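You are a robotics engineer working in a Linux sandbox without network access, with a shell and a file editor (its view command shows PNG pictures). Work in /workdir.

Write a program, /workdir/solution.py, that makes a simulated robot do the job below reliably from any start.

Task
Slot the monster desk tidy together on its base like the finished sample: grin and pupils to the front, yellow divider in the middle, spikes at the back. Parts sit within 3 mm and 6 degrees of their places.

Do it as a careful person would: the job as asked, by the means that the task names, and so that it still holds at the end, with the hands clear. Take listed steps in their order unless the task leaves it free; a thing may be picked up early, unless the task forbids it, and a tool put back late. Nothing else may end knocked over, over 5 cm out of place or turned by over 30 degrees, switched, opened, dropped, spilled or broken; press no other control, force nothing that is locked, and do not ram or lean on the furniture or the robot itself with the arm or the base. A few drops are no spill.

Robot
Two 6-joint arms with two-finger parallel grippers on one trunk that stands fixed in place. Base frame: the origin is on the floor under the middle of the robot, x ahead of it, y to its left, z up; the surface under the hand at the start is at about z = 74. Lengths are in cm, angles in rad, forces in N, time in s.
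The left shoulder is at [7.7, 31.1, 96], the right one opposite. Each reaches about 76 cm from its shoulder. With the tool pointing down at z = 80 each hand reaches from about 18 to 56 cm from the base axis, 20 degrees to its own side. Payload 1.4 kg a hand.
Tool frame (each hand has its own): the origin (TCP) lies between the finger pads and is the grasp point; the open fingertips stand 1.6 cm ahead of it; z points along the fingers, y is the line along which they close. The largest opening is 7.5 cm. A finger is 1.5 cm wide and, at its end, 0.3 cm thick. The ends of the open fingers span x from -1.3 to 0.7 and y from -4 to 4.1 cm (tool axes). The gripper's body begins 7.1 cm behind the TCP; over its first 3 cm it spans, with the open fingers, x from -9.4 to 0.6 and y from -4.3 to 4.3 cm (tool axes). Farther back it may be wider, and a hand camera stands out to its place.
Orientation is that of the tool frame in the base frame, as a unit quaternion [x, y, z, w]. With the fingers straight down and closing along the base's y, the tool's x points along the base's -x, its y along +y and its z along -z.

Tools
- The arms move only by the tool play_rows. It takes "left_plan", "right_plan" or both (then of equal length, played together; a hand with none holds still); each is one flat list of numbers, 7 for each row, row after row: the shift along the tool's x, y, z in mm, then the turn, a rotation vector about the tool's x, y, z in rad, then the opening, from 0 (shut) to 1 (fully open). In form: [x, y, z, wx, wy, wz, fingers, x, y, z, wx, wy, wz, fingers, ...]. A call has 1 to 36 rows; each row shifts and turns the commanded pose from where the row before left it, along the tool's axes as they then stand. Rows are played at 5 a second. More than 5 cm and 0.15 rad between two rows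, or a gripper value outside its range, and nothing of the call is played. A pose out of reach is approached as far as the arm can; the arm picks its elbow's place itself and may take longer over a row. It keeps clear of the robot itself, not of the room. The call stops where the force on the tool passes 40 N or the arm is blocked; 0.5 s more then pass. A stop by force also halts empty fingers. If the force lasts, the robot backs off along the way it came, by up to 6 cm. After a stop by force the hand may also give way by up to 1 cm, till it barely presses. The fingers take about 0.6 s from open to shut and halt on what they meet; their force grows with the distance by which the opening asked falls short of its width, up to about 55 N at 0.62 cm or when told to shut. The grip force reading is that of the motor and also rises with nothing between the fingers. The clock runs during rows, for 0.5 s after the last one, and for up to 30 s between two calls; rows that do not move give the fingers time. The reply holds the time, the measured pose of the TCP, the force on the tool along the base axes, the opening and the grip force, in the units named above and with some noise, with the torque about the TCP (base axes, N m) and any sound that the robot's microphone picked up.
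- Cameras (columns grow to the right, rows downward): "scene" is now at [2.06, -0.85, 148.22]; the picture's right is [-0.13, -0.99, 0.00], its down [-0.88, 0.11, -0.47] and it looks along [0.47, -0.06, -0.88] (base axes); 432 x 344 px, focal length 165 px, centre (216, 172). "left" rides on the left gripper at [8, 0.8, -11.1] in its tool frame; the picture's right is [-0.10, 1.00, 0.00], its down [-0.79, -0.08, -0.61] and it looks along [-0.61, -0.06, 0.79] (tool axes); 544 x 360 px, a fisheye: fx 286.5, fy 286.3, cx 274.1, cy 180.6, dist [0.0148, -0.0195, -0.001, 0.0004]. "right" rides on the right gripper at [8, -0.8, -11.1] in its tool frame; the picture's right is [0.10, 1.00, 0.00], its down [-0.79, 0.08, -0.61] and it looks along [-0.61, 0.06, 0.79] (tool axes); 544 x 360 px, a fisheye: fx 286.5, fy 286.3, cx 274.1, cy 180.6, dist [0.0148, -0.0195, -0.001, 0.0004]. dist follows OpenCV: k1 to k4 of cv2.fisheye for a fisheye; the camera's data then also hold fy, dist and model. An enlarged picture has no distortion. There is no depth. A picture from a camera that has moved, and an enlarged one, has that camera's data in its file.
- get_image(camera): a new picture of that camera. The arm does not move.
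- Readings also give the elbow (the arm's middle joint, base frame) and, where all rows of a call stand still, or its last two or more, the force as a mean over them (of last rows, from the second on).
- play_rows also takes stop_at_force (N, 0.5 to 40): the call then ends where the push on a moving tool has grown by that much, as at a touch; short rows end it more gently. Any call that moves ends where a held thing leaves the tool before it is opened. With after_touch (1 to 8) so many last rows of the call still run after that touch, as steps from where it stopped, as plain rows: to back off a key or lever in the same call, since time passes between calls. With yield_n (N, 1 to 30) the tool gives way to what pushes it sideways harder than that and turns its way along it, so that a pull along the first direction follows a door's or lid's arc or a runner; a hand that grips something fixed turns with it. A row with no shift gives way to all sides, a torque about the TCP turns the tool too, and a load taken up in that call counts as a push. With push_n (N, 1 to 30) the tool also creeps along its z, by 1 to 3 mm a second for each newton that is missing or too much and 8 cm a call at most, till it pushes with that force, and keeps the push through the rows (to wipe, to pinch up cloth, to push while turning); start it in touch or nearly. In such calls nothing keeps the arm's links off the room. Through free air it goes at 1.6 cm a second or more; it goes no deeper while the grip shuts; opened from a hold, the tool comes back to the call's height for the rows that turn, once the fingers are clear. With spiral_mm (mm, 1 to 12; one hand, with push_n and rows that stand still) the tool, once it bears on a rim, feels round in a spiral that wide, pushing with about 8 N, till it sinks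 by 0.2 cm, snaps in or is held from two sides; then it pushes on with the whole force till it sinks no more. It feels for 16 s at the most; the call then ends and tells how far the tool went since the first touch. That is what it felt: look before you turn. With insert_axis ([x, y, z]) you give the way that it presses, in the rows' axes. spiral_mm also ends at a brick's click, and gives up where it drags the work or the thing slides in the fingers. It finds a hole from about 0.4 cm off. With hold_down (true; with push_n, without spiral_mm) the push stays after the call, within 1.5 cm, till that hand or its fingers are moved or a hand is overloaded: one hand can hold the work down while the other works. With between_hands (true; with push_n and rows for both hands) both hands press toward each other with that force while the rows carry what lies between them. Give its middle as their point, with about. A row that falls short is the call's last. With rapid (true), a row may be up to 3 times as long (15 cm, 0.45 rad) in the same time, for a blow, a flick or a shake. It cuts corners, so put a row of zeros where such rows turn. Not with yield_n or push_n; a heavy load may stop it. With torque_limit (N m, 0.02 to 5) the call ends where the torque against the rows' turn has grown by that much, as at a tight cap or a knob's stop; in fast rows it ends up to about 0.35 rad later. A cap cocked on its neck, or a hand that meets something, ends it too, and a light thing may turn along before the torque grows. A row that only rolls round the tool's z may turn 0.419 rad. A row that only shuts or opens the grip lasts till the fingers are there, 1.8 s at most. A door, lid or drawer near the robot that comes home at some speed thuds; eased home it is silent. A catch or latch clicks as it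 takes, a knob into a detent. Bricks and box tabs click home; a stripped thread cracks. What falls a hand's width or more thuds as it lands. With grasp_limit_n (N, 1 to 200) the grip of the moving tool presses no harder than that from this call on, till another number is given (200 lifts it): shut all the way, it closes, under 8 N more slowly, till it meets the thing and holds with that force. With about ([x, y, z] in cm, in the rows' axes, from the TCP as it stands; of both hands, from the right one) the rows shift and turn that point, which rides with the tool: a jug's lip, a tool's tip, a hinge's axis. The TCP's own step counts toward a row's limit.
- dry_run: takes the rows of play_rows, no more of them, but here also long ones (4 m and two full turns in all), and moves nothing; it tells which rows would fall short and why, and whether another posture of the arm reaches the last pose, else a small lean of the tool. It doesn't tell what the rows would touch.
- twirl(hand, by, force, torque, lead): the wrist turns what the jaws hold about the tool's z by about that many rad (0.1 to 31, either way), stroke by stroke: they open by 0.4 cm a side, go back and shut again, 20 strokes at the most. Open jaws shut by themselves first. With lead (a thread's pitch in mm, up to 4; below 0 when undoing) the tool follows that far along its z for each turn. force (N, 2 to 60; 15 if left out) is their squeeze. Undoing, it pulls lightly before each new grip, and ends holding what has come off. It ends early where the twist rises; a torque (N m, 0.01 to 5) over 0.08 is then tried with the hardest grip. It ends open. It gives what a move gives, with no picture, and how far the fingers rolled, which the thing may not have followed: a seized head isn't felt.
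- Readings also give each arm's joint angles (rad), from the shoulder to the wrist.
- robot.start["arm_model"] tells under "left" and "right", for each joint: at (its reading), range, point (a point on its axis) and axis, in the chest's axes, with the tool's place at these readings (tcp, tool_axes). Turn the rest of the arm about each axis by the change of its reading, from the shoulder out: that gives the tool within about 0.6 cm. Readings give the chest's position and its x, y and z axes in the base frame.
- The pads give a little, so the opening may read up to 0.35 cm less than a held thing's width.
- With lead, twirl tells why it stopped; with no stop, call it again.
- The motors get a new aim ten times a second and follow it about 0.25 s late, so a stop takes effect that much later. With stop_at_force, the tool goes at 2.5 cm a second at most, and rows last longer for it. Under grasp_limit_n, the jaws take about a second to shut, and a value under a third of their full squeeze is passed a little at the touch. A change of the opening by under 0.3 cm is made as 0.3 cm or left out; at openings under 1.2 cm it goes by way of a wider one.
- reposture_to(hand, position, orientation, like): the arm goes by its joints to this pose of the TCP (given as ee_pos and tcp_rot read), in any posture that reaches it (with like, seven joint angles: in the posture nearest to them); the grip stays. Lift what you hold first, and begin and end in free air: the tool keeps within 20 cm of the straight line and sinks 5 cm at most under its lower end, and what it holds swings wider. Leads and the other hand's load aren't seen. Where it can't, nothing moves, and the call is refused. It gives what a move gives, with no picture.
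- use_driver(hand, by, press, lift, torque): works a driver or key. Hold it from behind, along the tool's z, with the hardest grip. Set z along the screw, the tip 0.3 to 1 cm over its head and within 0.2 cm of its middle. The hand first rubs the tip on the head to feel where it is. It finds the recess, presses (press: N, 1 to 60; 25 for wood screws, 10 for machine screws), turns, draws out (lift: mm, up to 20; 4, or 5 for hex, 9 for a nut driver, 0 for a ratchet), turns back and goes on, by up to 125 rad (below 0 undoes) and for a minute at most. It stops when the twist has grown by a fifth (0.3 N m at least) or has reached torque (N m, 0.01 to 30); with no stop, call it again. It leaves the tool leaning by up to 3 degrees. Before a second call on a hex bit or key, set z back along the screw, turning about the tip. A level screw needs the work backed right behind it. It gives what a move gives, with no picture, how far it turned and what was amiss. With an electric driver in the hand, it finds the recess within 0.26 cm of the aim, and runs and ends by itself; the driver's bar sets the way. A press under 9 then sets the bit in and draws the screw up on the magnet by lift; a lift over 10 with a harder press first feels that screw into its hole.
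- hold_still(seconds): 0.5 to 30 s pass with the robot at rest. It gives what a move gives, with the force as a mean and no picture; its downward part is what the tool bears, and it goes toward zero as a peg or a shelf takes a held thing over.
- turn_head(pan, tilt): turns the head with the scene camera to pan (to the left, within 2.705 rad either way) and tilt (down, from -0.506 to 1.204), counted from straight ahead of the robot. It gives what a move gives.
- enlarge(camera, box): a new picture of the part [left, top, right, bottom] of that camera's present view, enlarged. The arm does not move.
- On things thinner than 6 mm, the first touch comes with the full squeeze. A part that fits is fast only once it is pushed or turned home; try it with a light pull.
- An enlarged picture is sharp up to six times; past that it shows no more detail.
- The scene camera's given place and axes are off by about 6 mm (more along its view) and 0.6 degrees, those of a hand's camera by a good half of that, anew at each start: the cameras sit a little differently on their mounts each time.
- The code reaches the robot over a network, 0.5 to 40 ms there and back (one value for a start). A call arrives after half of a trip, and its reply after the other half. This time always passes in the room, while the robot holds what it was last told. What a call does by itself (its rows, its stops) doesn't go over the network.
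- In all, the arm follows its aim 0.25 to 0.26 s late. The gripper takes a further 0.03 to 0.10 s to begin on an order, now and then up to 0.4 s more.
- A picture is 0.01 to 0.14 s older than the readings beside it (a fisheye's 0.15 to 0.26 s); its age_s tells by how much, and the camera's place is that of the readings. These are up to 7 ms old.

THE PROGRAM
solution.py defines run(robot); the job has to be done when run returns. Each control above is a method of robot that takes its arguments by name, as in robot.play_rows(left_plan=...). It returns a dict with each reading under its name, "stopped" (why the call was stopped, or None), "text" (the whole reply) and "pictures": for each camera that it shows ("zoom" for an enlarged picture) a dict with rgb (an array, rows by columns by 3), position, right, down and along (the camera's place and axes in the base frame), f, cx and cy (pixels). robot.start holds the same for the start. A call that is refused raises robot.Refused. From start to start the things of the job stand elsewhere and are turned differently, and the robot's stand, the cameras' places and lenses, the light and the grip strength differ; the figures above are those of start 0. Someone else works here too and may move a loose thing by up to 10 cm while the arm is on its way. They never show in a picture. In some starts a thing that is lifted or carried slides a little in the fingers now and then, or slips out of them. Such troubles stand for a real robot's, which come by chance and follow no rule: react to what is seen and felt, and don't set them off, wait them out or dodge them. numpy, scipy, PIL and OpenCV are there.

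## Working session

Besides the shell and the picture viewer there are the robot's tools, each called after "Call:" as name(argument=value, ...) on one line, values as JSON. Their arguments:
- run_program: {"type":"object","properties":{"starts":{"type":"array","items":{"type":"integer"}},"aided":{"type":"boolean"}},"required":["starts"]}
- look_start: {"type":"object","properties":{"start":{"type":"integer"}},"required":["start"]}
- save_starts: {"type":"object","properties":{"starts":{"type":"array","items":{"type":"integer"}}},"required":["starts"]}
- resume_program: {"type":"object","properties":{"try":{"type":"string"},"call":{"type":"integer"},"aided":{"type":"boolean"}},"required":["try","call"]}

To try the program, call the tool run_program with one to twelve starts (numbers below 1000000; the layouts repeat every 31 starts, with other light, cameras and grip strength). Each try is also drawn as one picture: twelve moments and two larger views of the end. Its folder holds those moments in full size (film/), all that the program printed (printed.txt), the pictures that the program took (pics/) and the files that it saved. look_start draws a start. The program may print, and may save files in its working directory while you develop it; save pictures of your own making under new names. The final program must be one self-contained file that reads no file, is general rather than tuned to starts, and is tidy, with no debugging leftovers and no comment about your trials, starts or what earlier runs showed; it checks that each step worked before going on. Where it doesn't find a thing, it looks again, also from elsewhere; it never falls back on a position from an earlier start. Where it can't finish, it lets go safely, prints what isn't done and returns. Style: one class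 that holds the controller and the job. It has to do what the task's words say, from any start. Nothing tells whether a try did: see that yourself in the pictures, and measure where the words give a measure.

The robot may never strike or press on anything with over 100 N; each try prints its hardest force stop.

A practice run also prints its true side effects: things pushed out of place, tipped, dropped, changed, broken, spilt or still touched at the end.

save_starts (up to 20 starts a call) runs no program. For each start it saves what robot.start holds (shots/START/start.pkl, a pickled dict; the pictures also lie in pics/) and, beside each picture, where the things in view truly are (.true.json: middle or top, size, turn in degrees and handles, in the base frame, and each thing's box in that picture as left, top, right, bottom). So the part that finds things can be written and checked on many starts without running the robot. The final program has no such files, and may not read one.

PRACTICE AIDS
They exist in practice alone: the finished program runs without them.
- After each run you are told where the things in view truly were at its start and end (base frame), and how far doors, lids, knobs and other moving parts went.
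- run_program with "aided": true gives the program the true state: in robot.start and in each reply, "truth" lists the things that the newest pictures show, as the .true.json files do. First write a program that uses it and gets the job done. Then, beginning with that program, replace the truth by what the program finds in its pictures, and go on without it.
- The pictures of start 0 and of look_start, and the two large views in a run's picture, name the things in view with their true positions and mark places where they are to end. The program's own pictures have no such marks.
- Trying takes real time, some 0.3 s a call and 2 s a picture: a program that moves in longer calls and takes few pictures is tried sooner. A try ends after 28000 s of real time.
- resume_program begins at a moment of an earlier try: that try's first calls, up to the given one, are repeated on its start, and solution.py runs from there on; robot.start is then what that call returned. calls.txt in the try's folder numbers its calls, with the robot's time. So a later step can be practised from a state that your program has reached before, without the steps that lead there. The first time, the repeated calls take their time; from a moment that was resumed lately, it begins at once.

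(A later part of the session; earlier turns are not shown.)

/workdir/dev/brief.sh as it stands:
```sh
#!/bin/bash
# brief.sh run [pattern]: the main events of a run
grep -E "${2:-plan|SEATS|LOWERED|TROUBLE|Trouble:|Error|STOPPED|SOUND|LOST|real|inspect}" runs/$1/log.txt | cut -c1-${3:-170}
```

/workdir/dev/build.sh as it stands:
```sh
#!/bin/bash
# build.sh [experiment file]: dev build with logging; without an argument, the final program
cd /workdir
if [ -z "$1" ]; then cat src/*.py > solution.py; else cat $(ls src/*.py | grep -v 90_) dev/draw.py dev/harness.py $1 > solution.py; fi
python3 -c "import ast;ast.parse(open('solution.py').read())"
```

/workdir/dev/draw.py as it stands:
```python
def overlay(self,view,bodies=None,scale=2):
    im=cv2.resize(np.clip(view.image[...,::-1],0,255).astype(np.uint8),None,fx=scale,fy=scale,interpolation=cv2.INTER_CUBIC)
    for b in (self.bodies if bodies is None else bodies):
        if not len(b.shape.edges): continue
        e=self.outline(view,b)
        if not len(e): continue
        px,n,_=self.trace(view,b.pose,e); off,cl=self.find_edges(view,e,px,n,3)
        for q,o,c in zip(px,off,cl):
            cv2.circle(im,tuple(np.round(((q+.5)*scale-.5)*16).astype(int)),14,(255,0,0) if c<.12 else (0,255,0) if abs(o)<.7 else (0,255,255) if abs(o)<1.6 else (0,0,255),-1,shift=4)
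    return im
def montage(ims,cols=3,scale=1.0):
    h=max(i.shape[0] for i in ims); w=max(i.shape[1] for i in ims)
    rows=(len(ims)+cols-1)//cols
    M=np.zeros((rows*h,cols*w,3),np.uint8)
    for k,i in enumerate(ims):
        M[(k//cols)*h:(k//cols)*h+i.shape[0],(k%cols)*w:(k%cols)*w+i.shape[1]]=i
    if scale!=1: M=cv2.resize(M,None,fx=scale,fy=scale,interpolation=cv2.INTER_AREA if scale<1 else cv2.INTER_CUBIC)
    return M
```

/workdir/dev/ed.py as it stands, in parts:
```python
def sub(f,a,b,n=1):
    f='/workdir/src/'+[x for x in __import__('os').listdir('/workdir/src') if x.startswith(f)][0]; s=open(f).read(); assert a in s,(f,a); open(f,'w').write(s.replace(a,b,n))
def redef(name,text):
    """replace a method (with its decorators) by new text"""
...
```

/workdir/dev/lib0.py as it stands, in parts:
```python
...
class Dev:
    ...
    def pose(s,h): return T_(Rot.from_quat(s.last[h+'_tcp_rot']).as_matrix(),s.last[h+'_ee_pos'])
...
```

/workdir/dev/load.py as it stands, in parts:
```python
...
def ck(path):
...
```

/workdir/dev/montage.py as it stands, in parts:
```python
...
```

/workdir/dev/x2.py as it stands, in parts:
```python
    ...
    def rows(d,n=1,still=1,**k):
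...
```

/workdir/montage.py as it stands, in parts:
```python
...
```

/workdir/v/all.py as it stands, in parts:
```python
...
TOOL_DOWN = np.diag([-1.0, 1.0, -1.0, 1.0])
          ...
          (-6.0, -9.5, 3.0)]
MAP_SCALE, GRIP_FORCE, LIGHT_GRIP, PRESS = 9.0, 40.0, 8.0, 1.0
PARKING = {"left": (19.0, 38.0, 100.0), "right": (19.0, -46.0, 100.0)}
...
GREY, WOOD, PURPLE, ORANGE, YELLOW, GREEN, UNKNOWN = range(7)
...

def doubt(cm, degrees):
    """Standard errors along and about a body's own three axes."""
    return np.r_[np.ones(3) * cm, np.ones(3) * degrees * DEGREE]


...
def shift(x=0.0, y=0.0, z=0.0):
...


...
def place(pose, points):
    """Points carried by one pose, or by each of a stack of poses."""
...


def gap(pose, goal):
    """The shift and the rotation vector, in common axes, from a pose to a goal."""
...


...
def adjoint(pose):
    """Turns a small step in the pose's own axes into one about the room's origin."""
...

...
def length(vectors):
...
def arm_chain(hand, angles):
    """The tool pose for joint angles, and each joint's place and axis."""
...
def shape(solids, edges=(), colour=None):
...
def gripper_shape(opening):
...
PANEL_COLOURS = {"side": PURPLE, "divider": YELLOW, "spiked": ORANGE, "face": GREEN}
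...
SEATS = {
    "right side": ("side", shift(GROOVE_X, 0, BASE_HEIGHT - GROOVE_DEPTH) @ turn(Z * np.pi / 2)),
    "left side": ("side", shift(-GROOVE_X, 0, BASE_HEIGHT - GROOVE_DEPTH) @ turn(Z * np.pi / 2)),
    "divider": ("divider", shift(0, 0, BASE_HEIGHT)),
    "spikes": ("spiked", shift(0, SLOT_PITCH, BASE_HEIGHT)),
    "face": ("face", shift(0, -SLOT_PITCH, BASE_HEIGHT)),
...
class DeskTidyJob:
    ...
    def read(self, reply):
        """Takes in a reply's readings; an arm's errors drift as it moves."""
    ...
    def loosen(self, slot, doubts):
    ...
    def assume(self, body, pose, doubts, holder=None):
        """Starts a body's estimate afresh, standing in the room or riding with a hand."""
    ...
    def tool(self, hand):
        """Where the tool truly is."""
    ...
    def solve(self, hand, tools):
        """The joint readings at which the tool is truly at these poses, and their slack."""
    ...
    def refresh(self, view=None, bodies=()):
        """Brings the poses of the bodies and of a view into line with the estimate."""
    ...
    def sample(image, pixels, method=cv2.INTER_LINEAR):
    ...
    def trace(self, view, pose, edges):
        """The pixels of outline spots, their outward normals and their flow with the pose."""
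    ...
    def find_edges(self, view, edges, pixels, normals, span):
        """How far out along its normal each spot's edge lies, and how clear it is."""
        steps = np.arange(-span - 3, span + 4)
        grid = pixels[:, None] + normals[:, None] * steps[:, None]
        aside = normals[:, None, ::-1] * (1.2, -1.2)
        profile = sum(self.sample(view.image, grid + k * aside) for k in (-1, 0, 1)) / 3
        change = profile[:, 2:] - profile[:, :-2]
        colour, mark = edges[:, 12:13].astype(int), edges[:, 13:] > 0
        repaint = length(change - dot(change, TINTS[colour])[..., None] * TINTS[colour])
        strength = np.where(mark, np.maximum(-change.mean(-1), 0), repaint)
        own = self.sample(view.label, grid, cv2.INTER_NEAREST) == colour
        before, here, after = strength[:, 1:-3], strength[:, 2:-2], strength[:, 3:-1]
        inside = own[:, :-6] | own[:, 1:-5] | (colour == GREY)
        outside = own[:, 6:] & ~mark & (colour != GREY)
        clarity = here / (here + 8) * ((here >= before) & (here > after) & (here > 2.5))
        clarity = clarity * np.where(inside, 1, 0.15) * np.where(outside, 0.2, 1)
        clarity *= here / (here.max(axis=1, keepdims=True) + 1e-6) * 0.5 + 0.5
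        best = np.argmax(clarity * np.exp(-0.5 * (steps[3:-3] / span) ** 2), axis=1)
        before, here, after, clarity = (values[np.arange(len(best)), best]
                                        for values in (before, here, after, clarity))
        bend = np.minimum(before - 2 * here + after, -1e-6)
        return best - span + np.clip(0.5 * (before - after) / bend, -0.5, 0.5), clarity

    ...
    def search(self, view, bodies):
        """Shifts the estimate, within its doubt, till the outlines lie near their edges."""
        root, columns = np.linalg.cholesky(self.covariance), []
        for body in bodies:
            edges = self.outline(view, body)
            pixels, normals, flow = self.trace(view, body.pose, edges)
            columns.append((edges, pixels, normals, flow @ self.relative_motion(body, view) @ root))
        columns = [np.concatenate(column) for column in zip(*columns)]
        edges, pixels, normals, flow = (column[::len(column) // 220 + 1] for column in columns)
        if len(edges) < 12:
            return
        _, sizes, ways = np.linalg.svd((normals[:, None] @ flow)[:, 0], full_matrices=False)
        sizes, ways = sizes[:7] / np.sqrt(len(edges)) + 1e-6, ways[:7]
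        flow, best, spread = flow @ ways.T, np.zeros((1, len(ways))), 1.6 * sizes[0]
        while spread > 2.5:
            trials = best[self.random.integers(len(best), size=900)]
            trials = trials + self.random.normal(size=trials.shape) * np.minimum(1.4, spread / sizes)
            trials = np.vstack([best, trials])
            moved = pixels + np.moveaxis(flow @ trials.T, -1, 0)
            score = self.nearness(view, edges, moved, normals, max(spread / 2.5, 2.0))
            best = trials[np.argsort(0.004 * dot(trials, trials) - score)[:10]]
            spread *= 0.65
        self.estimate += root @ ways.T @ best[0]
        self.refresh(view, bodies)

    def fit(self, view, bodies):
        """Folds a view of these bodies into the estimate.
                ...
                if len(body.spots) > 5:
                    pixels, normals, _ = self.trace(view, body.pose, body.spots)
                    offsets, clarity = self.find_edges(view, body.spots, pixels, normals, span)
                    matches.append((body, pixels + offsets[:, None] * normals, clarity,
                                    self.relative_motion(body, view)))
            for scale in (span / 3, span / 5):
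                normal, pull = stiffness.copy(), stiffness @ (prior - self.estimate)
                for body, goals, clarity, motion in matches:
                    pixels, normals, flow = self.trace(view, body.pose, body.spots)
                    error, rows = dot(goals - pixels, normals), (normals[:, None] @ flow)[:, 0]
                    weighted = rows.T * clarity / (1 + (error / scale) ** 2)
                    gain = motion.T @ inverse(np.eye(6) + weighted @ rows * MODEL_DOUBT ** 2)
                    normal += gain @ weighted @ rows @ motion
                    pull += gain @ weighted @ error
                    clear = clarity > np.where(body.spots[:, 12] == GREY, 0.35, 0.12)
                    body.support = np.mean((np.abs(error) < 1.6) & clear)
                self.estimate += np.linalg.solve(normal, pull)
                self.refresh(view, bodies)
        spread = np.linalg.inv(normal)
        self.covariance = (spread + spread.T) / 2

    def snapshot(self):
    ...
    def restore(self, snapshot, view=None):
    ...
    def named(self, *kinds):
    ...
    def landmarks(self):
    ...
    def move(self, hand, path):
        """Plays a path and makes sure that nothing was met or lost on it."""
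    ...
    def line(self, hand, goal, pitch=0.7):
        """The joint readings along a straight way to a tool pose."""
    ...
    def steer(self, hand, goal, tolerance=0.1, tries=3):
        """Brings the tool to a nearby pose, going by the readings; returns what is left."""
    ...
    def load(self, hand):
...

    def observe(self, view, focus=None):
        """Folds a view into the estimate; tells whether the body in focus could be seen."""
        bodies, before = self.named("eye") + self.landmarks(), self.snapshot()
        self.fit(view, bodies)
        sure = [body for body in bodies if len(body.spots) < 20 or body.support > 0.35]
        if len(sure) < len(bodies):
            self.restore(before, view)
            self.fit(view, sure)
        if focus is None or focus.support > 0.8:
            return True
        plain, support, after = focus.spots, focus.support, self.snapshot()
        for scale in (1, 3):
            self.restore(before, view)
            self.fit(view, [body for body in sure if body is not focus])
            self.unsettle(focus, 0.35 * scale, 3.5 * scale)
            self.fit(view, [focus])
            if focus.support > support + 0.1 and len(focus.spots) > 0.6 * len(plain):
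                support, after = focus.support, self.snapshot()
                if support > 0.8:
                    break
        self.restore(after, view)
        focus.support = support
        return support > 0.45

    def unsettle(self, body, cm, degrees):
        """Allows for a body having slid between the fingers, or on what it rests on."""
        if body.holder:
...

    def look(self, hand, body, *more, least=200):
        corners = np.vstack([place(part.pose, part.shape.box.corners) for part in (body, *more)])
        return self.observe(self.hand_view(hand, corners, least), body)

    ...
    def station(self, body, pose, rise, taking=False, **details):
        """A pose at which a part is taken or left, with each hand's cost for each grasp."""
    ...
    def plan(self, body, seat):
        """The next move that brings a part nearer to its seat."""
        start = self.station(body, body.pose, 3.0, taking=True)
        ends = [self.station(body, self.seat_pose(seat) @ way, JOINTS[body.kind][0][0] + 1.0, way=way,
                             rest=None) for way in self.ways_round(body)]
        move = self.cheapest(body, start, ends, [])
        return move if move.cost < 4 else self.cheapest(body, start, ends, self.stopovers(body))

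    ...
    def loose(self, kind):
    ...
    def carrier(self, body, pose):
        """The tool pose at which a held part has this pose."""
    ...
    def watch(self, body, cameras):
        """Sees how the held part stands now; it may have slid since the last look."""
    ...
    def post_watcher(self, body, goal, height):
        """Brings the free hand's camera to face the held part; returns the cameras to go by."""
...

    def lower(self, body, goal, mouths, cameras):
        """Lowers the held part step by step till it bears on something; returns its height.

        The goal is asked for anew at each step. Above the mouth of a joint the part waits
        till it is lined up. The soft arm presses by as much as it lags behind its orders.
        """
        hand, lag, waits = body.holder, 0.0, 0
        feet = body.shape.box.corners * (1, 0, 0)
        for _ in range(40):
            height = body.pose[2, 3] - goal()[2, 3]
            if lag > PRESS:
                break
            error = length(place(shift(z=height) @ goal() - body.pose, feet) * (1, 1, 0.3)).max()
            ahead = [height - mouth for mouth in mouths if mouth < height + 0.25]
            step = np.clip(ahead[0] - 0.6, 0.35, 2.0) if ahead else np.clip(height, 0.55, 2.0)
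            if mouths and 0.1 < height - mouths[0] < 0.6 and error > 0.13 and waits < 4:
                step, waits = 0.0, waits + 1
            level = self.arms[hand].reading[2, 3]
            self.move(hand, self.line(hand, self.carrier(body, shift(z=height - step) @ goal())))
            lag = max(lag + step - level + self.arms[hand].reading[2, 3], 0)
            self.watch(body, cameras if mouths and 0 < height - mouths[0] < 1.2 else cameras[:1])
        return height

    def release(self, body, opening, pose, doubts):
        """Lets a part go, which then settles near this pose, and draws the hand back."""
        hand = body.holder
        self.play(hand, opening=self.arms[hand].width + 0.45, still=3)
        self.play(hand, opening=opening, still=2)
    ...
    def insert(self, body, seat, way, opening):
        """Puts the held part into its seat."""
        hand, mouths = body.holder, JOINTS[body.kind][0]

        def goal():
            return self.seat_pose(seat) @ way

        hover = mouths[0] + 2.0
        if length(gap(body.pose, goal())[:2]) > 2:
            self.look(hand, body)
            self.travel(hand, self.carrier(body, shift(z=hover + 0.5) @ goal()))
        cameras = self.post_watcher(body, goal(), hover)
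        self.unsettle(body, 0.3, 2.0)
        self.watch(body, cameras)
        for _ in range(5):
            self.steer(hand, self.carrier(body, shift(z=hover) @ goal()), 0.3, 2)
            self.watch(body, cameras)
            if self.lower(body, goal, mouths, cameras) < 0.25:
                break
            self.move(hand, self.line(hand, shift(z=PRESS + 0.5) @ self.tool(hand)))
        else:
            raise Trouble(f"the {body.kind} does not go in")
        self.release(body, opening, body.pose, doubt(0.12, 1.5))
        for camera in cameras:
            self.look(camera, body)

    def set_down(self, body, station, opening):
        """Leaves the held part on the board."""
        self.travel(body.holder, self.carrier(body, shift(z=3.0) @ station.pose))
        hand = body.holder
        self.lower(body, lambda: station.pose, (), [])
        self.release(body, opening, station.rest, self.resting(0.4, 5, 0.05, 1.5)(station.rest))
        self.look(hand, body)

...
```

Call:
run_program(starts=[1,8,3,15,7,4], aided=true)

```text
start 1: the program ran to its end; ended at 276 s after 175 calls; force stops 0; side effects: none; picture: runs/016_start1/film.png
truly, at the start (base frame, cm): side panel middle [39.5, 14.5, 79.2], turned -90.0 degrees; side panel middle [39.5, 29.0, 79.2], turned -90.0 degrees; spiked panel middle [52.0, 30.0, 80.9], turned -90.0 degrees; divider panel middle [55.5, 14.5, 78.9], turned -90.0 degrees; face panel middle [41.0, -20.5, 79.5], turned -90.0 degrees; wooden eye middle [35.6, -38.8, 76.4], turned -65.0 degrees; wooden eye middle [55.1, -19.3, 76.4], turned 51.0 degrees; desk tidy base middle [45.5, -3.0, 75.6], turned -90.0 degrees; desk tidy project board middle [44.5, -3.0, 75.4], turned -90.0 degrees; finished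 desk tidy middle [53.3, -35.5, 81.6], turned -90.0 degrees
truly, at the end (base frame, cm): side panel middle [45.5, -8.0, 79.9], turned 0.0 degrees; side panel middle [45.5, 2.0, 79.9], turned 180.0 degrees; spiked panel middle [52.0, 30.0, 80.9], turned -90.0 degrees; divider panel middle [45.6, -2.9, 80.3], turned -90.0 degrees; face panel middle [41.0, -20.5, 79.5], turned -90.0 degrees; wooden eye middle [35.6, -38.8, 76.4], turned -65.0 degrees; wooden eye middle [55.1, -19.3, 76.4], turned 51.0 degrees; desk tidy base middle [45.5, -3.0, 75.6], turned -90.0 degrees; finished desk tidy middle [53.3, -35.5, 81.6], turned -90.0 degrees; desk tidy project board middle [44.5, -3.0, 75.4], turned -90.0 degrees
EXC ripper_force'])
    ~~~~~~~~~~~~^^^^^^^^^^^^^^^^^
  File "solution.py", line 1368, in take
    raise Trouble(f"the {body.kind} is not where it was")
<run_path>.Trouble: the spiked is not where it was

start 8: the program ran to its end; ended at 588 s after 372 calls; force stops 0; side effects: none; picture: runs/016_start8/film.png
truly, at the start (base frame, cm): side panel middle [39.5, 19.5, 79.2], turned -90.0 degrees; side panel middle [39.5, 34.0, 79.2], turned -90.0 degrees; spiked panel middle [52.0, 35.0, 80.9], turned -90.0 degrees; divider panel middle [55.5, 19.5, 78.9], turned -90.0 degrees; face panel middle [41.0, -15.5, 79.5], turned -90.0 degrees; wooden eye middle [40.0, -38.8, 76.4], turned -91.0 degrees; wooden eye middle [49.0, -15.7, 76.4], turned -130.0 degrees; desk tidy base middle [45.5, 2.0, 75.6], turned -90.0 degrees; desk tidy project board middle [44.5, 2.0, 75.4], turned -90.0 degrees; finished desk tidy middle [53.3, -30.5, 81.6], turned -90.0 degrees; red jumper middle [48.3, -64.9, 76.7], its own corners (two of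 the hem, then the upper outer ends) [[49.2, -55.6, 74.5], [53.6, -76.1, 74.2], [47.3, -67.0, 74.1], [46.1, -65.7, 74.1]], the middle of its top edge [55.5, -67.3, 74.2], 15% lying open
truly, at the end (base frame, cm): side panel middle [45.5, -3.0, 79.9], turned 0.0 degrees; side panel middle [45.6, 7.0, 79.9], turned 0.0 degrees; spiked panel middle [49.5, 2.0, 82.3], turned 90.0 degrees; divider panel middle [45.6, 2.0, 80.3], turned -90.0 degrees; face panel middle [41.6, 2.1, 80.9], turned -90.0 degrees; wooden eye middle [41.5, -0.5, 85.8], turned -89.0 degrees; wooden eye middle [41.5, 4.7, 85.8], turned -89.0 degrees; red jumper middle [48.3, -64.9, 76.7], its own corners (two of the hem, then the upper outer ends) [[49.2, -55.6, 74.5], [53.6, -76.1, 74.2], [47.3, -67.0, 74.1], [46.1, -65.7, 74.1]], the middle of its top edge [55.5, -67.3, 74.2], 15% lying open; finished desk tidy middle [53.3, -30.5, 81.6], turned -90.0 degrees

start 3: the program ran to its end; ended at 329 s after 213 calls; force stops 0; side effects: dt divider is still touched; picture: runs/016_start3/film.png
truly, at the start (base frame, cm): side panel middle [44.5, 19.5, 79.2], turned -90.0 degrees; side panel middle [44.5, 34.0, 79.2], turned -90.0 degrees; spiked panel middle [57.0, 35.0, 80.9], turned -90.0 degrees; divider panel middle [60.5, 19.5, 78.9], turned -90.0 degrees; face panel middle [46.0, -15.5, 79.5], turned -90.0 degrees; wooden eye middle [34.5, -22.7, 76.4], turned -122.0 degrees; wooden eye middle [41.1, -27.7, 76.4], turned 61.0 degrees; desk tidy base middle [50.5, 2.0, 75.6], turned -90.0 degrees; desk tidy project board middle [49.5, 2.0, 75.4], turned -90.0 degrees; finished desk tidy middle [58.3, -30.5, 81.6], turned -90.0 degrees
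truly, at the end (base frame, cm): side panel middle [50.6, -3.0, 79.9], turned 0.0 degrees; side panel middle [50.6, 7.0, 79.9], turned -180.0 degrees; spiked panel middle [57.0, 35.0, 80.9], turned -90.0 degrees; divider panel middle [50.4, 1.9, 94.3], turned -90.0 degrees; face panel middle [46.0, -15.5, 79.5], turned -90.0 degrees; wooden eye middle [34.5, -22.7, 76.4], turned -122.0 degrees; wooden eye middle [41.1, -27.7, 76.4], turned 61.0 degrees; desk tidy base middle [50.5, 2.0, 75.6], turned -90.0 degrees; desk tidy project board middle [49.5, 2.0, 75.4], turned -90.0 degrees; finished desk tidy middle [58.3, -30.5, 81.6], turned -90.0 degrees
EXC ~~~~~^^^^^^^^^^^^^^^^^^^^^^^^^^^^^^^^^^^^^^^^^^^^^^^^^^^
  File "solution.py", line 1462, in insert
    raise Trouble(f"the {body.kind} does not go in")
<run_path>.Trouble: the divider does not go in

start 15: the program ran to its end; ended at 134 s after 89 calls; force stops 0; side effects: dt side is still touched; picture: runs/016_start15/film.png
truly, at the start (base frame, cm): side panel middle [49.5, 9.5, 79.2], turned -90.0 degrees; side panel middle [49.5, 24.0, 79.2], turned -90.0 degrees; spiked panel middle [62.0, 25.0, 80.9], turned -90.0 degrees; divider panel middle [65.5, 9.5, 78.9], turned -90.0 degrees; face panel middle [51.0, -25.5, 79.5], turned -90.0 degrees; wooden eye middle [52.5, -50.7, 75.5], turned -4.0 degrees; wooden eye middle [52.0, -42.5, 76.4], turned 149.0 degrees; finished desk tidy middle [63.3, -40.5, 81.6], turned -90.0 degrees
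truly, at the end (base frame, cm): side panel middle [55.7, -13.0, 82.8], turned 180.0 degrees; side panel middle [49.5, 24.0, 79.2], turned -90.0 degrees; spiked panel middle [62.0, 25.0, 80.9], turned -90.0 degrees; divider panel middle [65.5, 9.5, 78.9], turned -90.0 degrees; face panel middle [51.0, -25.5, 79.5], turned -90.0 degrees; wooden eye middle [52.5, -50.7, 75.5], turned -4.0 degrees; wooden eye middle [52.0, -42.5, 76.4], turned 149.0 degrees; desk tidy base middle [55.7, -8.0, 75.6], turned -91.0 degrees; desk tidy project board middle [54.5, -8.0, 75.4], turned -90.0 degrees; finished desk tidy middle [63.3, -40.5, 81.6], turned -90.0 degrees
EXC ~~~~~~~~^^^^^^^^^^^^^^^^^^^^^^^^^^^^^^^^^^^^^^^^^^^^^^^^^^^
  File "solution.py", line 1462, in insert
    raise Trouble(f"the {body.kind} does not go in")
<run_path>.Trouble: the side does not go in

start 7: the program ran to its end; ended at 404 s after 252 calls; force stops 0; side effects: dt face is still touched; picture: runs/016_start7/film.png
truly, at the start (base frame, cm): side panel middle [34.5, 29.5, 79.2], turned -90.0 degrees; side panel middle [34.5, 44.0, 79.2], turned -90.0 degrees; spiked panel middle [47.0, 45.0, 80.9], turned -90.0 degrees; divider panel middle [50.5, 29.5, 78.9], turned -90.0 degrees; face panel middle [36.0, -5.5, 79.5], turned -90.0 degrees; wooden eye middle [26.1, 5.9, 76.4], turned -109.0 degrees; wooden eye middle [22.7, -30.4, 74.8], turned -30.0 degrees; desk tidy base middle [40.5, 12.0, 75.6], turned -90.0 degrees; desk tidy project board middle [39.5, 12.0, 75.4], turned -90.0 degrees; finished desk tidy middle [48.3, -20.5, 81.6], turned -90.0 degrees
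truly, at the end (base frame, cm): side panel middle [40.5, 7.0, 79.9], turned 0.0 degrees; side panel middle [40.5, 17.1, 79.9], turned 180.0 degrees; spiked panel middle [44.5, 12.0, 82.3], turned 90.0 degrees; divider panel middle [40.5, 12.1, 80.3], turned -90.0 degrees; face panel middle [36.5, 12.1, 84.8], turned -90.0 degrees; wooden eye middle [26.1, 5.9, 76.4], turned -109.0 degrees; wooden eye middle [22.7, -30.4, 74.8], turned -30.0 degrees; desk tidy base middle [40.5, 12.0, 75.6], turned -90.0 degrees; desk tidy project board middle [39.5, 12.0, 75.4], turned -90.0 degrees; red jumper middle [43.3, -54.9, 76.7], its own corners (two of the hem, then the upper outer ends) [[44.2, -45.6, 74.5], [48.6, -66.1, 74.2], [42.2, -57.0, 74.1], [41.1, -55.7, 74.1]], the middle of its top edge [50.5, -57.3, 74.2], 15% lying open; finished desk tidy middle [48.3, -20.5, 81.6], turned -90.0 degrees
    raise LinAlgError("SVD did not converge")
numpy.linalg.LinAlgError: SVD did not converge

start 4: the program ran to its end; ended at 366 s after 229 calls; force stops 0; side effects: none; picture: runs/016_start4/film.png
truly, at the start (base frame, cm): side panel middle [44.5, 29.5, 79.2], turned -90.0 degrees; side panel middle [44.5, 44.0, 79.2], turned -90.0 degrees; spiked panel middle [57.0, 45.0, 80.9], turned -90.0 degrees; divider panel middle [60.5, 29.5, 78.9], turned -90.0 degrees; face panel middle [46.0, -5.5, 79.5], turned -90.0 degrees; wooden eye middle [38.6, -34.9, 75.5], turned 82.0 degrees; wooden eye middle [50.9, -5.1, 76.4], turned -131.0 degrees; red jumper middle [53.3, -54.9, 76.7], its own corners (two of the hem, then the upper outer ends) [[54.2, -45.6, 74.5], [58.6, -66.1, 74.2], [52.2, -57.0, 74.1], [51.1, -55.7, 74.1]], the middle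 of its top edge [60.5, -57.3, 74.2], 15% lying open; finished desk tidy middle [58.3, -20.5, 81.6], turned -90.0 degrees
truly, at the end (base frame, cm): side panel middle [50.5, 7.0, 79.9], turned 180.0 degrees; side panel middle [50.5, 17.0, 79.9], turned 180.0 degrees; spiked panel middle [54.5, 12.0, 82.3], turned 90.0 degrees; divider panel middle [50.5, 12.0, 80.3], turned 90.0 degrees; face panel middle [46.0, -5.5, 79.5], turned -90.0 degrees; wooden eye middle [38.6, -34.9, 75.5], turned 82.0 degrees; wooden eye middle [50.9, -5.1, 76.4], turned -131.0 degrees; desk tidy base middle [50.5, 12.0, 75.6], turned -90.0 degrees; desk tidy project board middle [49.5, 12.0, 75.4], turned -90.0 degrees; finished desk tidy middle [58.3, -20.5, 81.6], turned -90.0 degrees; red jumper middle [53.3, -54.9, 76.7], its own corners (two of the hem, then the upper outer ends) [[54.2, -45.6, 74.5], [58.6, -66.1, 74.2], [52.2, -57.0, 74.1], [51.1, -55.7, 74.1]], the middle of its top edge [60.5, -57.3, 74.2], 15% lying open
EXC ripper_force'])
    ~~~~~~~~~~~~^^^^^^^^^^^^^^^^^
  File "solution.py", line 1368, in take
    raise Trouble(f"the {body.kind} is not where it was")
<run_path>.Trouble: the spiked is not where it was
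```

```bash
cd /workdir; dev/brief.sh 016_start8 "LOWERED|real" | cut -c8-40 | tr '\n' ' '; echo; for s in 1 4; do dev/brief.sh 016_start$s "look|plan" | tail -4; done; echo; dev/brief.sh 016_start15 "plan| off |LOWERED" | cut -c1-120 | head -24
```

```text
#59 LOWERED -0.2mm #102 LOWERED 0.3mm #159 LOWERED 0.3mm #228 LOWERED 0.1mm #280 LOWERED 0.2mm #322 LOWERED 0.9mm #364 LOWERED 0.8mm #372 real 512 cpu 97 
 248.6 #166     look 73 right cam 0.3mm 0.02d sid:112/0.98 sid:123/0.93 div*:203/0.85 fac:10/1.00 bas:197/0.90 eye:75/1.00 d[-0.1  0.4 -0.1  0.5  0.1  0. ] 
 248.6 #167     look 74 left cam 1.5mm 0.14d sam:189/0.53 sid:195/0.70 sid:169/0.41 div*:108/0.12 fac:18/1.00 bas:155/0.78 eye:53/0.83 d[-0. -0.  0.  0.  0. -0.] LOST
 248.6 #167 plan spiked [52.1 30.1 74.9] 0.69 left [-0.64  0.   -0.77  0.13  0.    8.85] w 0.6 lean 0 direct cpu 0.1
 276.2 #175     look 75 left cam 1.7mm 0.34d sam:149/0.56 sid:19/1.00 sid:51/0.94 spi*:145/0.40 div:27/0.78 bas:223/0.79 eye:36/0.75 d[-0.1  0.3  0.1  0.   0.   0. ] LOST
 335.9 #219     look 90 left cam 1.8mm 0.17d sid:133/0.77 sid:123/0.86 spi*:213/0.74 div:130/0.22 fac:68/0.78 bas:221/0.67 eye:9/1.00 d[-10.4  -0.6  -1.5  -0.2   7.1  -0.
 335.9 #219 plan spiked [55.3 11.2 76.2] 0.48 left [-0.77  0.   -0.64  0.15  0.    8.83] w 0.6 lean 0 direct cpu 0.1
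 362.5 #226     look 91 left cam 0.9mm 0.35d sam:470/0.60 sid:107/0.72 sid:30/0.60 spi*:94/0.48 div:65/0.78 fac:66/0.79 bas:27/1.00 d[ 6.   6.5  0.1  1.4 -2.8 -3.1] 
 366.2 #229     look 92 left cam 2.6mm 0.31d sam:529/0.43 sid:119/0.59 sid:42/0.69 spi*:90/0.43 div:74/0.23 fac:60/0.60 bas:49/0.94 d[-1.   0.1 -0.2  0.1  0.1  0.1] LOST

  53.2 #24 plan side [50.2  9.6 74.9] 0.35 right [-0.64  0.   -0.77  2.13  0.    7.55] w 0.6 lean 0 direct cpu 0.1
  53.2 #24 plan side [50.2 24.2 74.9] 1.79 left [ 0.87  0.   -0.5   1.83  0.    7.5 ] w 0.6 lean 0 direct cpu 0.1
 102.6 #49   off [ 0.7 -0.5 20.6  0.5  1.5 -0. ] F [-2.1, -0.3, -0.5] w 0.53
 102.6 #49 LOWERED 20.6mm
 108.7 #56   off [ 0.   0.3 13.1 -0.1 -0.2 -0.2] F [-0.2, 0.2, 0.0] w 0.53
 110.0 #59   off [ 0.  -0.4  9.8 -0.2 -0.2 -0.3] F [0.2, -0.9, 0.5] w 0.53
 112.0 #62   off [ 0.1  0.6  7.2  0.1 -0.   0.1] F [-0.9, -0.3, -0.5] w 0.53
 113.9 #65   off [-0.8 -0.1  4.8 -0.   0.1 -0. ] F [0.6, 0.2, 1.0] w 0.53
 115.4 #67   off [-2.  -0.4  4.8 -0.2  0.4  0.1] F [-1.0, -0.2, 3.4] w 0.53
 116.8 #69   off [-2.5  0.9  4.3 -0.1  0.8 -0.2] F [-5.0, -0.4, 1.6] w 0.53
 118.1 #71   off [-3.9 -0.9  4.2 -0.1  1.  -0.2] F [-3.3, -0.8, 4.3] w 0.53
 118.1 #71 LOWERED 4.2mm
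 124.5 #78   off [-4.5 -1.2 24.7 -0.5  1.2 -0.2] F [0.1, -0.1, 0.4] w 0.53
 124.5 #78 LOWERED 24.7mm
 128.2 #83   off [-4.8 -1.8 26.  -0.5  1.1 -0.1] F [0.6, -0.1, 0.5] w 0.53
 128.2 #83 LOWERED 26.0mm
 131.9 #88   off [-4.5 -1.6 25.9 -0.5  1.  -0.2] F [-1.0, 0.3, -0.1] w 0.53
 131.9 #88 LOWERED 25.9mm
```

```bash
cd /workdir; awk '/ADVANCE divider/{f=1} f' runs/016_start3/log.txt | grep -E "plan|TAKEN| off |LOWERED" | cut -c1-120 | head -16; echo; awk '/ADVANCE face/{f=1} f' runs/016_start7/log.txt | grep -E "plan|TAKEN| off |LOWERED| in [a-z_]+$" | cut -c1-110 | tail -16; dev/brief.sh 016_start7 "look" 200 | tail -2
```

```text
 243.4 #156 plan divider [60.6 21.  74.8] 3.36 left [ 0.77  0.   -0.64 -0.15  0.    7.22] w 0.6 lean 9 direct cpu 0.4
 279.8 #172 TAKEN left 0.49 53.1
 305.5 #184   off [  2.8  -3.  112.8   0.9  -1.2  -0. ] F [-1.1, 0.7, -0.4] w 0.49
 305.5 #184 LOWERED 112.8mm
 310.6 #191   off [  3.5  -1.5 122.2   1.1  -1.2  -0.4] F [0.8, -0.5, -0.5] w 0.49
 310.6 #191 LOWERED 122.3mm
 316.0 #198   off [  3.2  -1.6 130.7   0.6  -0.9  -0.1] F [0.8, 0.0, -0.2] w 0.49
 316.0 #198 LOWERED 130.7mm
 321.9 #205   off [  1.8  -2.3 127.8   0.3  -0.6  -0.2] F [-0.2, -0.2, -0.2] w 0.49
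 321.9 #205 LOWERED 127.8mm
 326.6 #212   off [  1.8  -2.2 127.8   0.4  -0.6  -0.2] F [-0.6, 0.0, -1.0] w 0.49
 326.6 #212 LOWERED 127.8mm

  File "solution.py", line 1619, in experiment
  File "solution.py", line 1587, in advance
  File "solution.py", line 1518, in advance
  File "solution.py", line 1458, in insert
  File "solution.py", line 1595, in lower
    s.low=(body,goal); r=super().lower(body,goal,mouths,cameras); s.low=None; s.log('LOWERED',f"{r*10:.1f}mm")
  File "solution.py", line 1430, in lower
  File "solution.py", line 1598, in watch
  File "solution.py", line 1395, in watch
  File "solution.py", line 1187, in look
  File "solution.py", line 1581, in observe
  File "solution.py", line 1166, in observe
  File "solution.py", line 743, in fit
  File "solution.py", line 722, in search
    self.look(hand, body, *self.named("base")[:hand == body.holder])
  File "solution.py", line 1187, in look
```

```bash
cd /workdir; python3 montage.py v/m.png 4 0.72 runs/016_start1/o07[45].jpg runs/016_start4/o08[89].jpg runs/016_start4/o09[0-2].jpg $(ls runs/016_start7/o*.jpg | tail -1); tail -30 runs/016_start7/log.txt | grep -E "look [0-9]| off " | cut -c1-200; tail -c 1500 runs/016_start7/log.txt | head -0; grep -E "look [0-9]| off " runs/016_start7/log.txt | tail -5 | cut -c1-220;  grep -A14 -E "^ ?(3[12][0-9])" runs/016_start4/log.txt | grep -E " off |look 8[6-9]" | tail -7 | cut -c1-210
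```

```text
 397.6 #246   off [-0.4  0.8 75.9  0.1  0.1 -0.1] F [0.3, -1.0, 0.0] w 0.53
 399.8 #248     look 104 left cam 0.4mm 0.10d sam:199/0.78 sid:49/0.84 sid:88/0.50 spi:222/0.92 div:178/0.87 fac*:141/0.65 bas:135/0.97 eye:73/0.73 d[ 0.2  0.3 -0.1  0.1  0.1 -0.1] 
 399.8 #248   off [-0.7  0.5 55.4  0.2  0.  -0.1] F [0.1, -0.5, -0.4] w 0.53
 401.8 #250     look 105 left cam 0.2mm 0.08d sam:163/0.75 sid:41/0.88 sid:98/0.54 spi:229/0.92 div:176/0.77 fac*:140/0.62 bas:137/0.92 eye:73/0.78 d[-0.  -0.2 -0.1 -0.   0.1 -0.1] 
 401.8 #250   off [-0.8 -0.6 45.  -0.2  0.3 -0.1] F [0.6, 0.1, -0.9] w 0.53
 328.2 #210     look 86 right cam 0.1mm 0.01d sid:82/0.99 sid:44/1.00 spi*:123/0.95 div:197/0.91 bas:58/0.62 d[ 0.2  0.1 -0.4  0.  -0.1  0. ] 
 328.2 #210   off [ 0.1 -1.  17.2 -0.2  0.1  0.2] F [-0.1, -0.3, 0.2] w 0.55
 329.8 #212     look 87 right cam 0.2mm 0.04d sid:82/1.00 sid:50/0.96 spi*:97/1.00 div:197/0.88 bas:80/0.72 d[ 0.1 -0.2  0.3 -0.   0.   0. ] 
 329.8 #212   off [-0.  -0.5  0.9 -0.4  0.1  0.2] F [0.9, -0.9, -0.2] w 0.55
 331.0 #214     look 88 right cam 0.2mm 0.02d sid:82/0.99 sid:50/0.98 spi*:96/1.00 div:198/0.94 bas:82/0.62 d[ 0.6 -0.   0.6 -0.  -0.1  0. ] 
 331.0 #214   off [-0.6 -0.7  0.2 -0.1  0.2 -0.2] F [-1.7, 0.8, 1.5] w 0.55
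 335.9 #218     look 89 right cam 0.1mm 0.02d sid:82/0.99 sid:53/0.98 spi*:112/0.99 div:198/0.88 bas:79/0.72 d[ 0.1 -0.2  0.  -0.4 -0.   0.2] 
```

View /workdir/v/m.png

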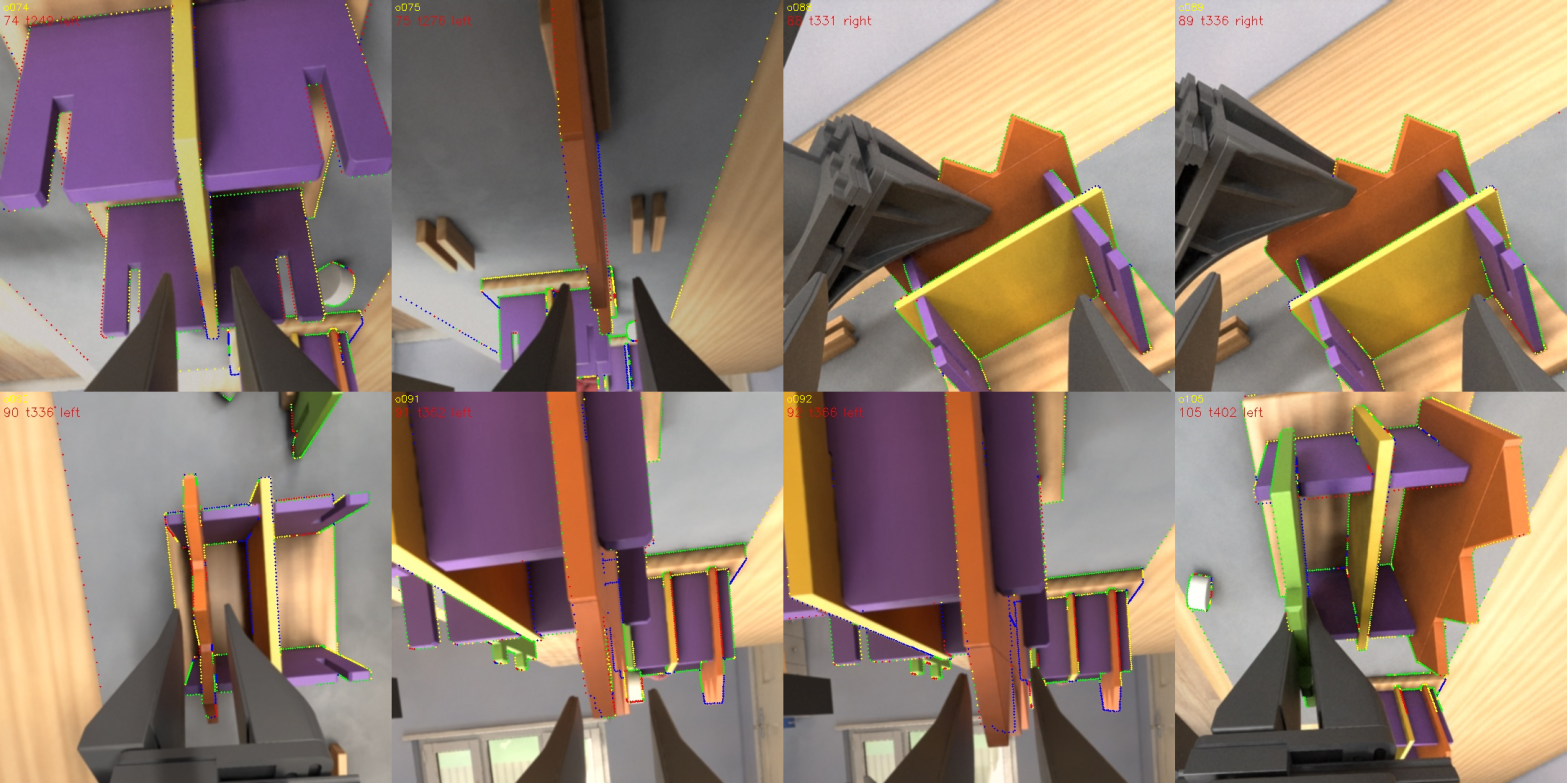

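```bash
cd /workdir; sed -n '72,76p' runs/016_start15/calls.txt | cut -c1-300; python3 - <<'E'
exec(open('dev/load.py').read())
import os
for run,seat in(('016_start15','right side'),('016_start3','divider'),('016_start7','face')):
    f=sorted(glob.glob(f'runs/{run}/ck*.pkl'),key=os.path.getmtime)[-1]; j=ck(f[5:-4])
    m=min((j.plan(b,seat) for b in j.loose(SEATS[seat][0])),key=lambda m:m.cost); print(run,m.hand,m.cost)
    for z in(0,1,2,3,9,10,11):
        q,s=j.solve(m.hand,shift(z=z)@m.end.pose@m.grasp.pose); print('  ',z,q,round(s,2))
E
```

```text
72 119.9 s play_rows
73 121.4 s play_rows
74 122.5 s play_rows
75 122.5 s enlarge
76 122.9 s enlarge
016_start15 right 0.3475325127050455
   0 [0.4  0.64 1.7  0.15 1.83 0.29] 1.25
   1 [0.4  0.62 1.69 0.18 1.83 0.29] 1.23
   2 [0.4  0.61 1.67 0.22 1.83 0.29] 1.2
   3 [0.4  0.59 1.66 0.25 1.83 0.29] 1.18
   9 [0.4  0.52 1.52 0.46 1.83 0.29] 0.96
   10 [0.4  0.51 1.49 0.5  1.83 0.29] 0.92
   11 [0.4  0.5  1.46 0.53 1.83 0.29] 0.87
016_start3 left 3.3582795067800184
   0 [ 0.38  0.86  1.32  0.55  0.77 -1.07] 0.67
   1 [ 0.38  0.85  1.31  0.58  0.77 -1.07] 0.65
   2 [ 0.38  0.83  1.29  0.61  0.77 -1.07] 0.63
   3 [ 0.38  0.82  1.27  0.64  0.77 -1.07] 0.61
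   9 [ 0.38  0.77  1.12  0.85  0.76 -1.07] 0.42
   10 [ 0.38  0.77  1.08  0.89  0.76 -1.07] 0.39
   11 [ 0.38  0.77  1.05  0.92  0.76 -1.07] 0.35
016_start7 left 0.015230870989335428
   0 [ 0.58  0.42  1.89  0.69  1.43 -1.  ] 0.82
   1 [ 0.58  0.41  1.87  0.72  1.43 -1.01] 0.78
   2 [ 0.58  0.39  1.85  0.76  1.43 -1.01] 0.74
   3 [ 0.58  0.37  1.83  0.8   1.43 -1.01] 0.71
   9 [ 0.58  0.31  1.68  1.02  1.43 -1.01] 0.48
   10 [ 0.58  0.3   1.64  1.06  1.43 -1.01] 0.45
   11 [ 0.58  0.3   1.61  1.1   1.43 -1.01] 0.41
```

```bash
cd /workdir; ls runs/016_start15/*.pkl runs/016_start3/*.pkl | tr '\n' ' '; cat > dev/x6.py <<'E'
def run(robot):
    for k in range(2):
        r=robot.play_rows(right_plan=[0,0,5,0,0,0,0]+[0]*7); print(r['text'][:1100] if k==0 else r['right_ee_pos'])
E
dev/build.sh dev/x6.py; python3 montage.py v/m.png 2 0.8 runs/016_start15/film/*11*.png runs/016_start3/film/*11*.png; ls runs/016_start15/film
```

```text
runs/016_start15/ck24.pkl runs/016_start3/ck114.pkl runs/016_start3/ck156.pkl runs/016_start3/ck24.pkl runs/016_start3/ck67.pkl 00_0s.png
01_6s.png
02_23s.png
03_28s.png
04_43s.png
05_63s.png
06_75s.png
07_89s.png
08_103s.png
09_109s.png
10_123s.png
11_134s.png
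```

Call:
resume_program(try="016_start15", call=86, aided=true)

```text
start 15: the program ran to its end; ended at 132 s after 2 calls; force stops 0; side effects: dt side is still touched; picture: runs/017_start15/film.png
truly, at the start (base frame, cm): side panel middle [49.5, 9.5, 79.2], turned -90.0 degrees; side panel middle [49.5, 24.0, 79.2], turned -90.0 degrees; spiked panel middle [62.0, 25.0, 80.9], turned -90.0 degrees; divider panel middle [65.5, 9.5, 78.9], turned -90.0 degrees; face panel middle [51.0, -25.5, 79.5], turned -90.0 degrees; wooden eye middle [52.5, -50.7, 75.5], turned -4.0 degrees; wooden eye middle [52.0, -42.5, 76.4], turned 149.0 degrees; finished desk tidy middle [63.3, -40.5, 81.6], turned -90.0 degrees
truly, at the end (base frame, cm): side panel middle [56.3, -12.8, 82.8], turned 180.0 degrees; side panel middle [49.5, 24.0, 79.2], turned -90.0 degrees; spiked panel middle [62.0, 25.0, 80.9], turned -90.0 degrees; divider panel middle [65.5, 9.5, 78.9], turned -90.0 degrees; face panel middle [51.0, -25.5, 79.5], turned -90.0 degrees; wooden eye middle [52.5, -50.7, 75.5], turned -4.0 degrees; wooden eye middle [52.0, -42.5, 76.4], turned 149.0 degrees; desk tidy base middle [55.7, -8.0, 75.6], turned -91.0 degrees; desk tidy project board middle [54.5, -8.0, 75.4], turned -90.0 degrees; finished desk tidy middle [63.3, -40.5, 81.6], turned -90.0 degrees
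t: 131.1
left_ee_pos: [52.13, -0.07, 91.17]
left_tcp_rot: [0.83, 0.324, -0.04, 0.453]
left_wrist_force: [-0.7, 0.0, 0.0]
left_wrist_torque: [0.02, 0.03, 0.0]
left_grip_width: 7.5
left_gripper_force: 0.1
left_joint angles: [0.463, 0.539, 0.0, 1.714, 0.136, 0.934, -1.676]
left_elbow: [19.91, 23.1, 118.7]
right_ee_pos: [54.01, -12.93, 85.33]
right_tcp_rot: [-0.01, 0.94, -0.006, 0.34]
right_wrist_force: [-0.7, -0.2, -0.8]
right_wrist_torque: [-0.02, 0.01, -0.01]
right_grip_width: 0.53
right_gripper_force: 33.7
right_joint angles: [0.401, 0.606, 0.0, 1.653, 0.23, 1.829, 0.293]
right_elbow: [21.72, -23.41, 117.72]
right joints allow a turn about the tool's z of: [1.745, -1.396]
chest position: [-0.0, 0.02, 96.0]
chest axes: [[1.0, 0.0, 0.0], [0.0, 1.0, 0.0], [0.0, 0.0, 1.0]]
head pan, tilt: [0.0, 1.049]
[54.34, -12.91, 85.18]
```

```bash
cd /workdir; python3 - <<'E'
exec(open('dev/ed.py').read())
sub('30','''        own = self.sample(view.label, grid, cv2.INTER_NEAREST) == colour
        before, here, after = strength[:, 1:-3], strength[:, 2:-2], strength[:, 3:-1]
        inside = own[:, :-6] | own[:, 1:-5] | (colour == GREY)
''','''        own = self.sample(view.label, grid, cv2.INTER_NEAREST) == colour
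        hue, depth, _ = cv2.split(cv2.cvtColor(profile, cv2.COLOR_RGB2HSV))
        pale = own | (np.abs(hue - HUES[colour]) < 14) & (depth > 0.2)
        before, here, after = strength[:, 1:-3], strength[:, 2:-2], strength[:, 3:-1]
        inside = pale[:, :-6] | pale[:, 1:-5] | (colour == GREY)
''')
sub('10','''

def doubt(''','''HUES = np.array([0, 36, 274, 20, 52, 85])


def doubt(''')
sub('30','''        _, sizes, ways = np.linalg.svd((normals[:, None] @ flow)[:, 0], full_matrices=False)
        sizes, ways = sizes[:7] / np.sqrt(len(edges)) + 1e-6, ways[:7]
''','''        rows = (normals[:, None] @ flow)[:, 0]
        sizes, ways = np.linalg.eigh(rows.T @ rows / len(rows))
        sizes, ways = np.sqrt(np.abs(sizes[:-8:-1])) + 1e-6, ways.T[:-8:-1]
''')
sub('30','''                    pixels, normals, flow = self.trace(view, body.pose, body.spots)
                    error, rows''','''                    pixels, normals, flow = self.trace(view, body.pose, body.spots)
                    near = 1.0 + 0.03 * length(flow[:, 0, :3])
                    error, rows''')
sub('30','(np.abs(error) < 1.6) & clear','(np.abs(error) < near) & clear')
redef('observe','''
    def observe(self, view, focus=None):
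        """Folds a view into the estimate; tells whether the body in focus is there.

        Should that body not fit, it is sought in a wider range.
        """
        bodies, before = self.named("eye") + self.landmarks(), self.snapshot()
        self.fit(view, bodies)
        sure = [body for body in bodies if len(body.spots) < 20 or body.support > 0.35]
        if len(sure) < len(bodies):
            self.restore(before, view)
            self.fit(view, sure)
        if focus is None or focus.support > 0.6:
            return True
        count, support, after = len(focus.spots), focus.support, self.snapshot()
        for scale in (1, 3):
            self.restore(before, view)
            self.fit(view, [body for body in sure if body is not focus])
            self.unsettle(focus, 0.35 * scale, 3.5 * scale)
            self.fit(view, [focus])
            if focus.support > max(support + 0.3, 0.65) and len(focus.spots) > 0.6 * count:
                return True
        self.restore(after, view)
        focus.support = support
        return support > 0.3
''')
sub('50','''    def look(self''','''    def jostle(self, cm, degrees):
        """Allows for the base having been pushed, with all that stands on it."""
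        base = self.named("base")[0]
        rates = np.zeros((len(self.estimate), 6))
        for body in self.named("base", "eye", *PANEL_COLOURS):
            if not body.holder and length(gap(base.pose, body.pose)[:2]) < 6.5:
                rates[body.slot] = adjoint(inverse(body.pose) @ base.pose)
                self.loosen(body.slot, doubt(0.1 * cm, degrees) * (body is not base))
        self.covariance += rates * doubt((cm, cm, 0), (0, 0, degrees)) ** 2 @ rates.T

    def look(self''')
redef('lower','''
    def lower(self, body, goal, mouths, cameras):
        """Lowers the held part step by step till it bears on something; returns its height.

        The goal is asked for anew at each step. Above the mouth of a joint the part waits
        till it is lined up. The soft arm presses by as much as it lags behind its orders.
        """
        hand, lag, waits = body.holder, 0.0, 0
        feet = body.shape.box.corners * (1, 0, 0)
        for _ in range(40):
            height = body.pose[2, 3] - goal()[2, 3]
            if lag > PRESS:
                break
            error = length(place(shift(z=height) @ goal() - body.pose, feet) * (1, 1, 0.3)).max()
            ahead = [height - mouth for mouth in mouths if mouth < height + 0.2]
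            step = np.clip(0.45 * ahead[0], 0.35, 2.0) if ahead else np.clip(height, 0.6, 2.0)
            if 0.1 < height - mouths[0] < 0.6 and error > 0.13 and waits < 4 and cameras:
                step, waits = 0.05, waits + 1
            level = self.arms[hand].reading[2, 3]
            self.move(hand, self.line(hand, self.carrier(body, shift(z=height - step) @ goal())))
            sunk = level - self.arms[hand].reading[2, 3]
            if height - sunk < mouths[0] + 0.25:
                lag = max(lag + step - sunk, 0)
                self.jostle(0.02 + 0.1 * lag, 0.1 + 0.4 * lag)
            self.watch(body, cameras if 0 < height - sunk - mouths[0] < 1.7 else cameras[:1])
        return height
''')
sub('70','''        hover = mouths[0] + 2.0
''','''        hover = mouths[0] + 3.0
''')
sub('70','shift(z=hover + 0.5)','shift(z=hover)')
sub('70','''            self.steer(hand, self.carrier(body, shift(z=hover) @ goal()), 0.3, 2)
            self.watch(body, cameras)
            if self.lower(body, goal, mouths, cameras) < 0.25:
                break
            self.move(hand, self.line(hand, shift(z=PRESS + 0.5) @ self.tool(hand)))
''','''            if self.lower(body, goal, mouths, cameras) < 0.25:
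                break
            self.move(hand, self.line(hand, shift(z=PRESS + 2.5) @ self.tool(hand)))
            self.jostle(0.15, 1.0)
            self.watch(body, cameras[::-1])
''')
sub('70','lambda: station.pose, (), [])','lambda: station.pose, (0.3,), [])')
sub('10','8.0, 1.0','8.0, 1.2')
sub('60','JOINTS[body.kind][0][0] + 1.0','JOINTS[body.kind][0][0] + 2.5')
E
cat >> dev/load.py <<'E'
def teleport(j,h,T,w=None):
    a=j.arms[h]; a.angles=j.solve(h,T)[0]; a.reading=arm_chain(h,a.angles)[0]
    if w is not None: a.width=w; a.gripper.shape=gripper_shape(w)
    j.refresh()
E
python3 - <<'E'
exec(open('dev/load.py').read())
import os
f=sorted(glob.glob(f'runs/016_start7/ck*.pkl'),key=os.path.getmtime)[-1]; j=ck(f[5:-4]); b=j.loose('face')[0]
m=j.plan(b,'face'); h=m.hand; teleport(j,'right',shift(*PARKING['right'])@TOOL_DOWN); G=m.end.pose
teleport(j,h,shift(z=10)@G@m.grasp.pose,.6); j.assume(b,shift(z=10)@G,doubt(.1,1),h)
j.travel=lambda h,T: print('travel',T[:3,3])
r0=j.route
def rt(h,q):
    t=time.time(); p=r0(h,q); print(q,p is None,time.time()-t); return p
j.route=rt
print(j.post_watcher(b,G,10))
E
```

```text
[ 1.53  1.08  1.31  0.6   2.95 -0.66] True 9.749191999435425
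['left']
```

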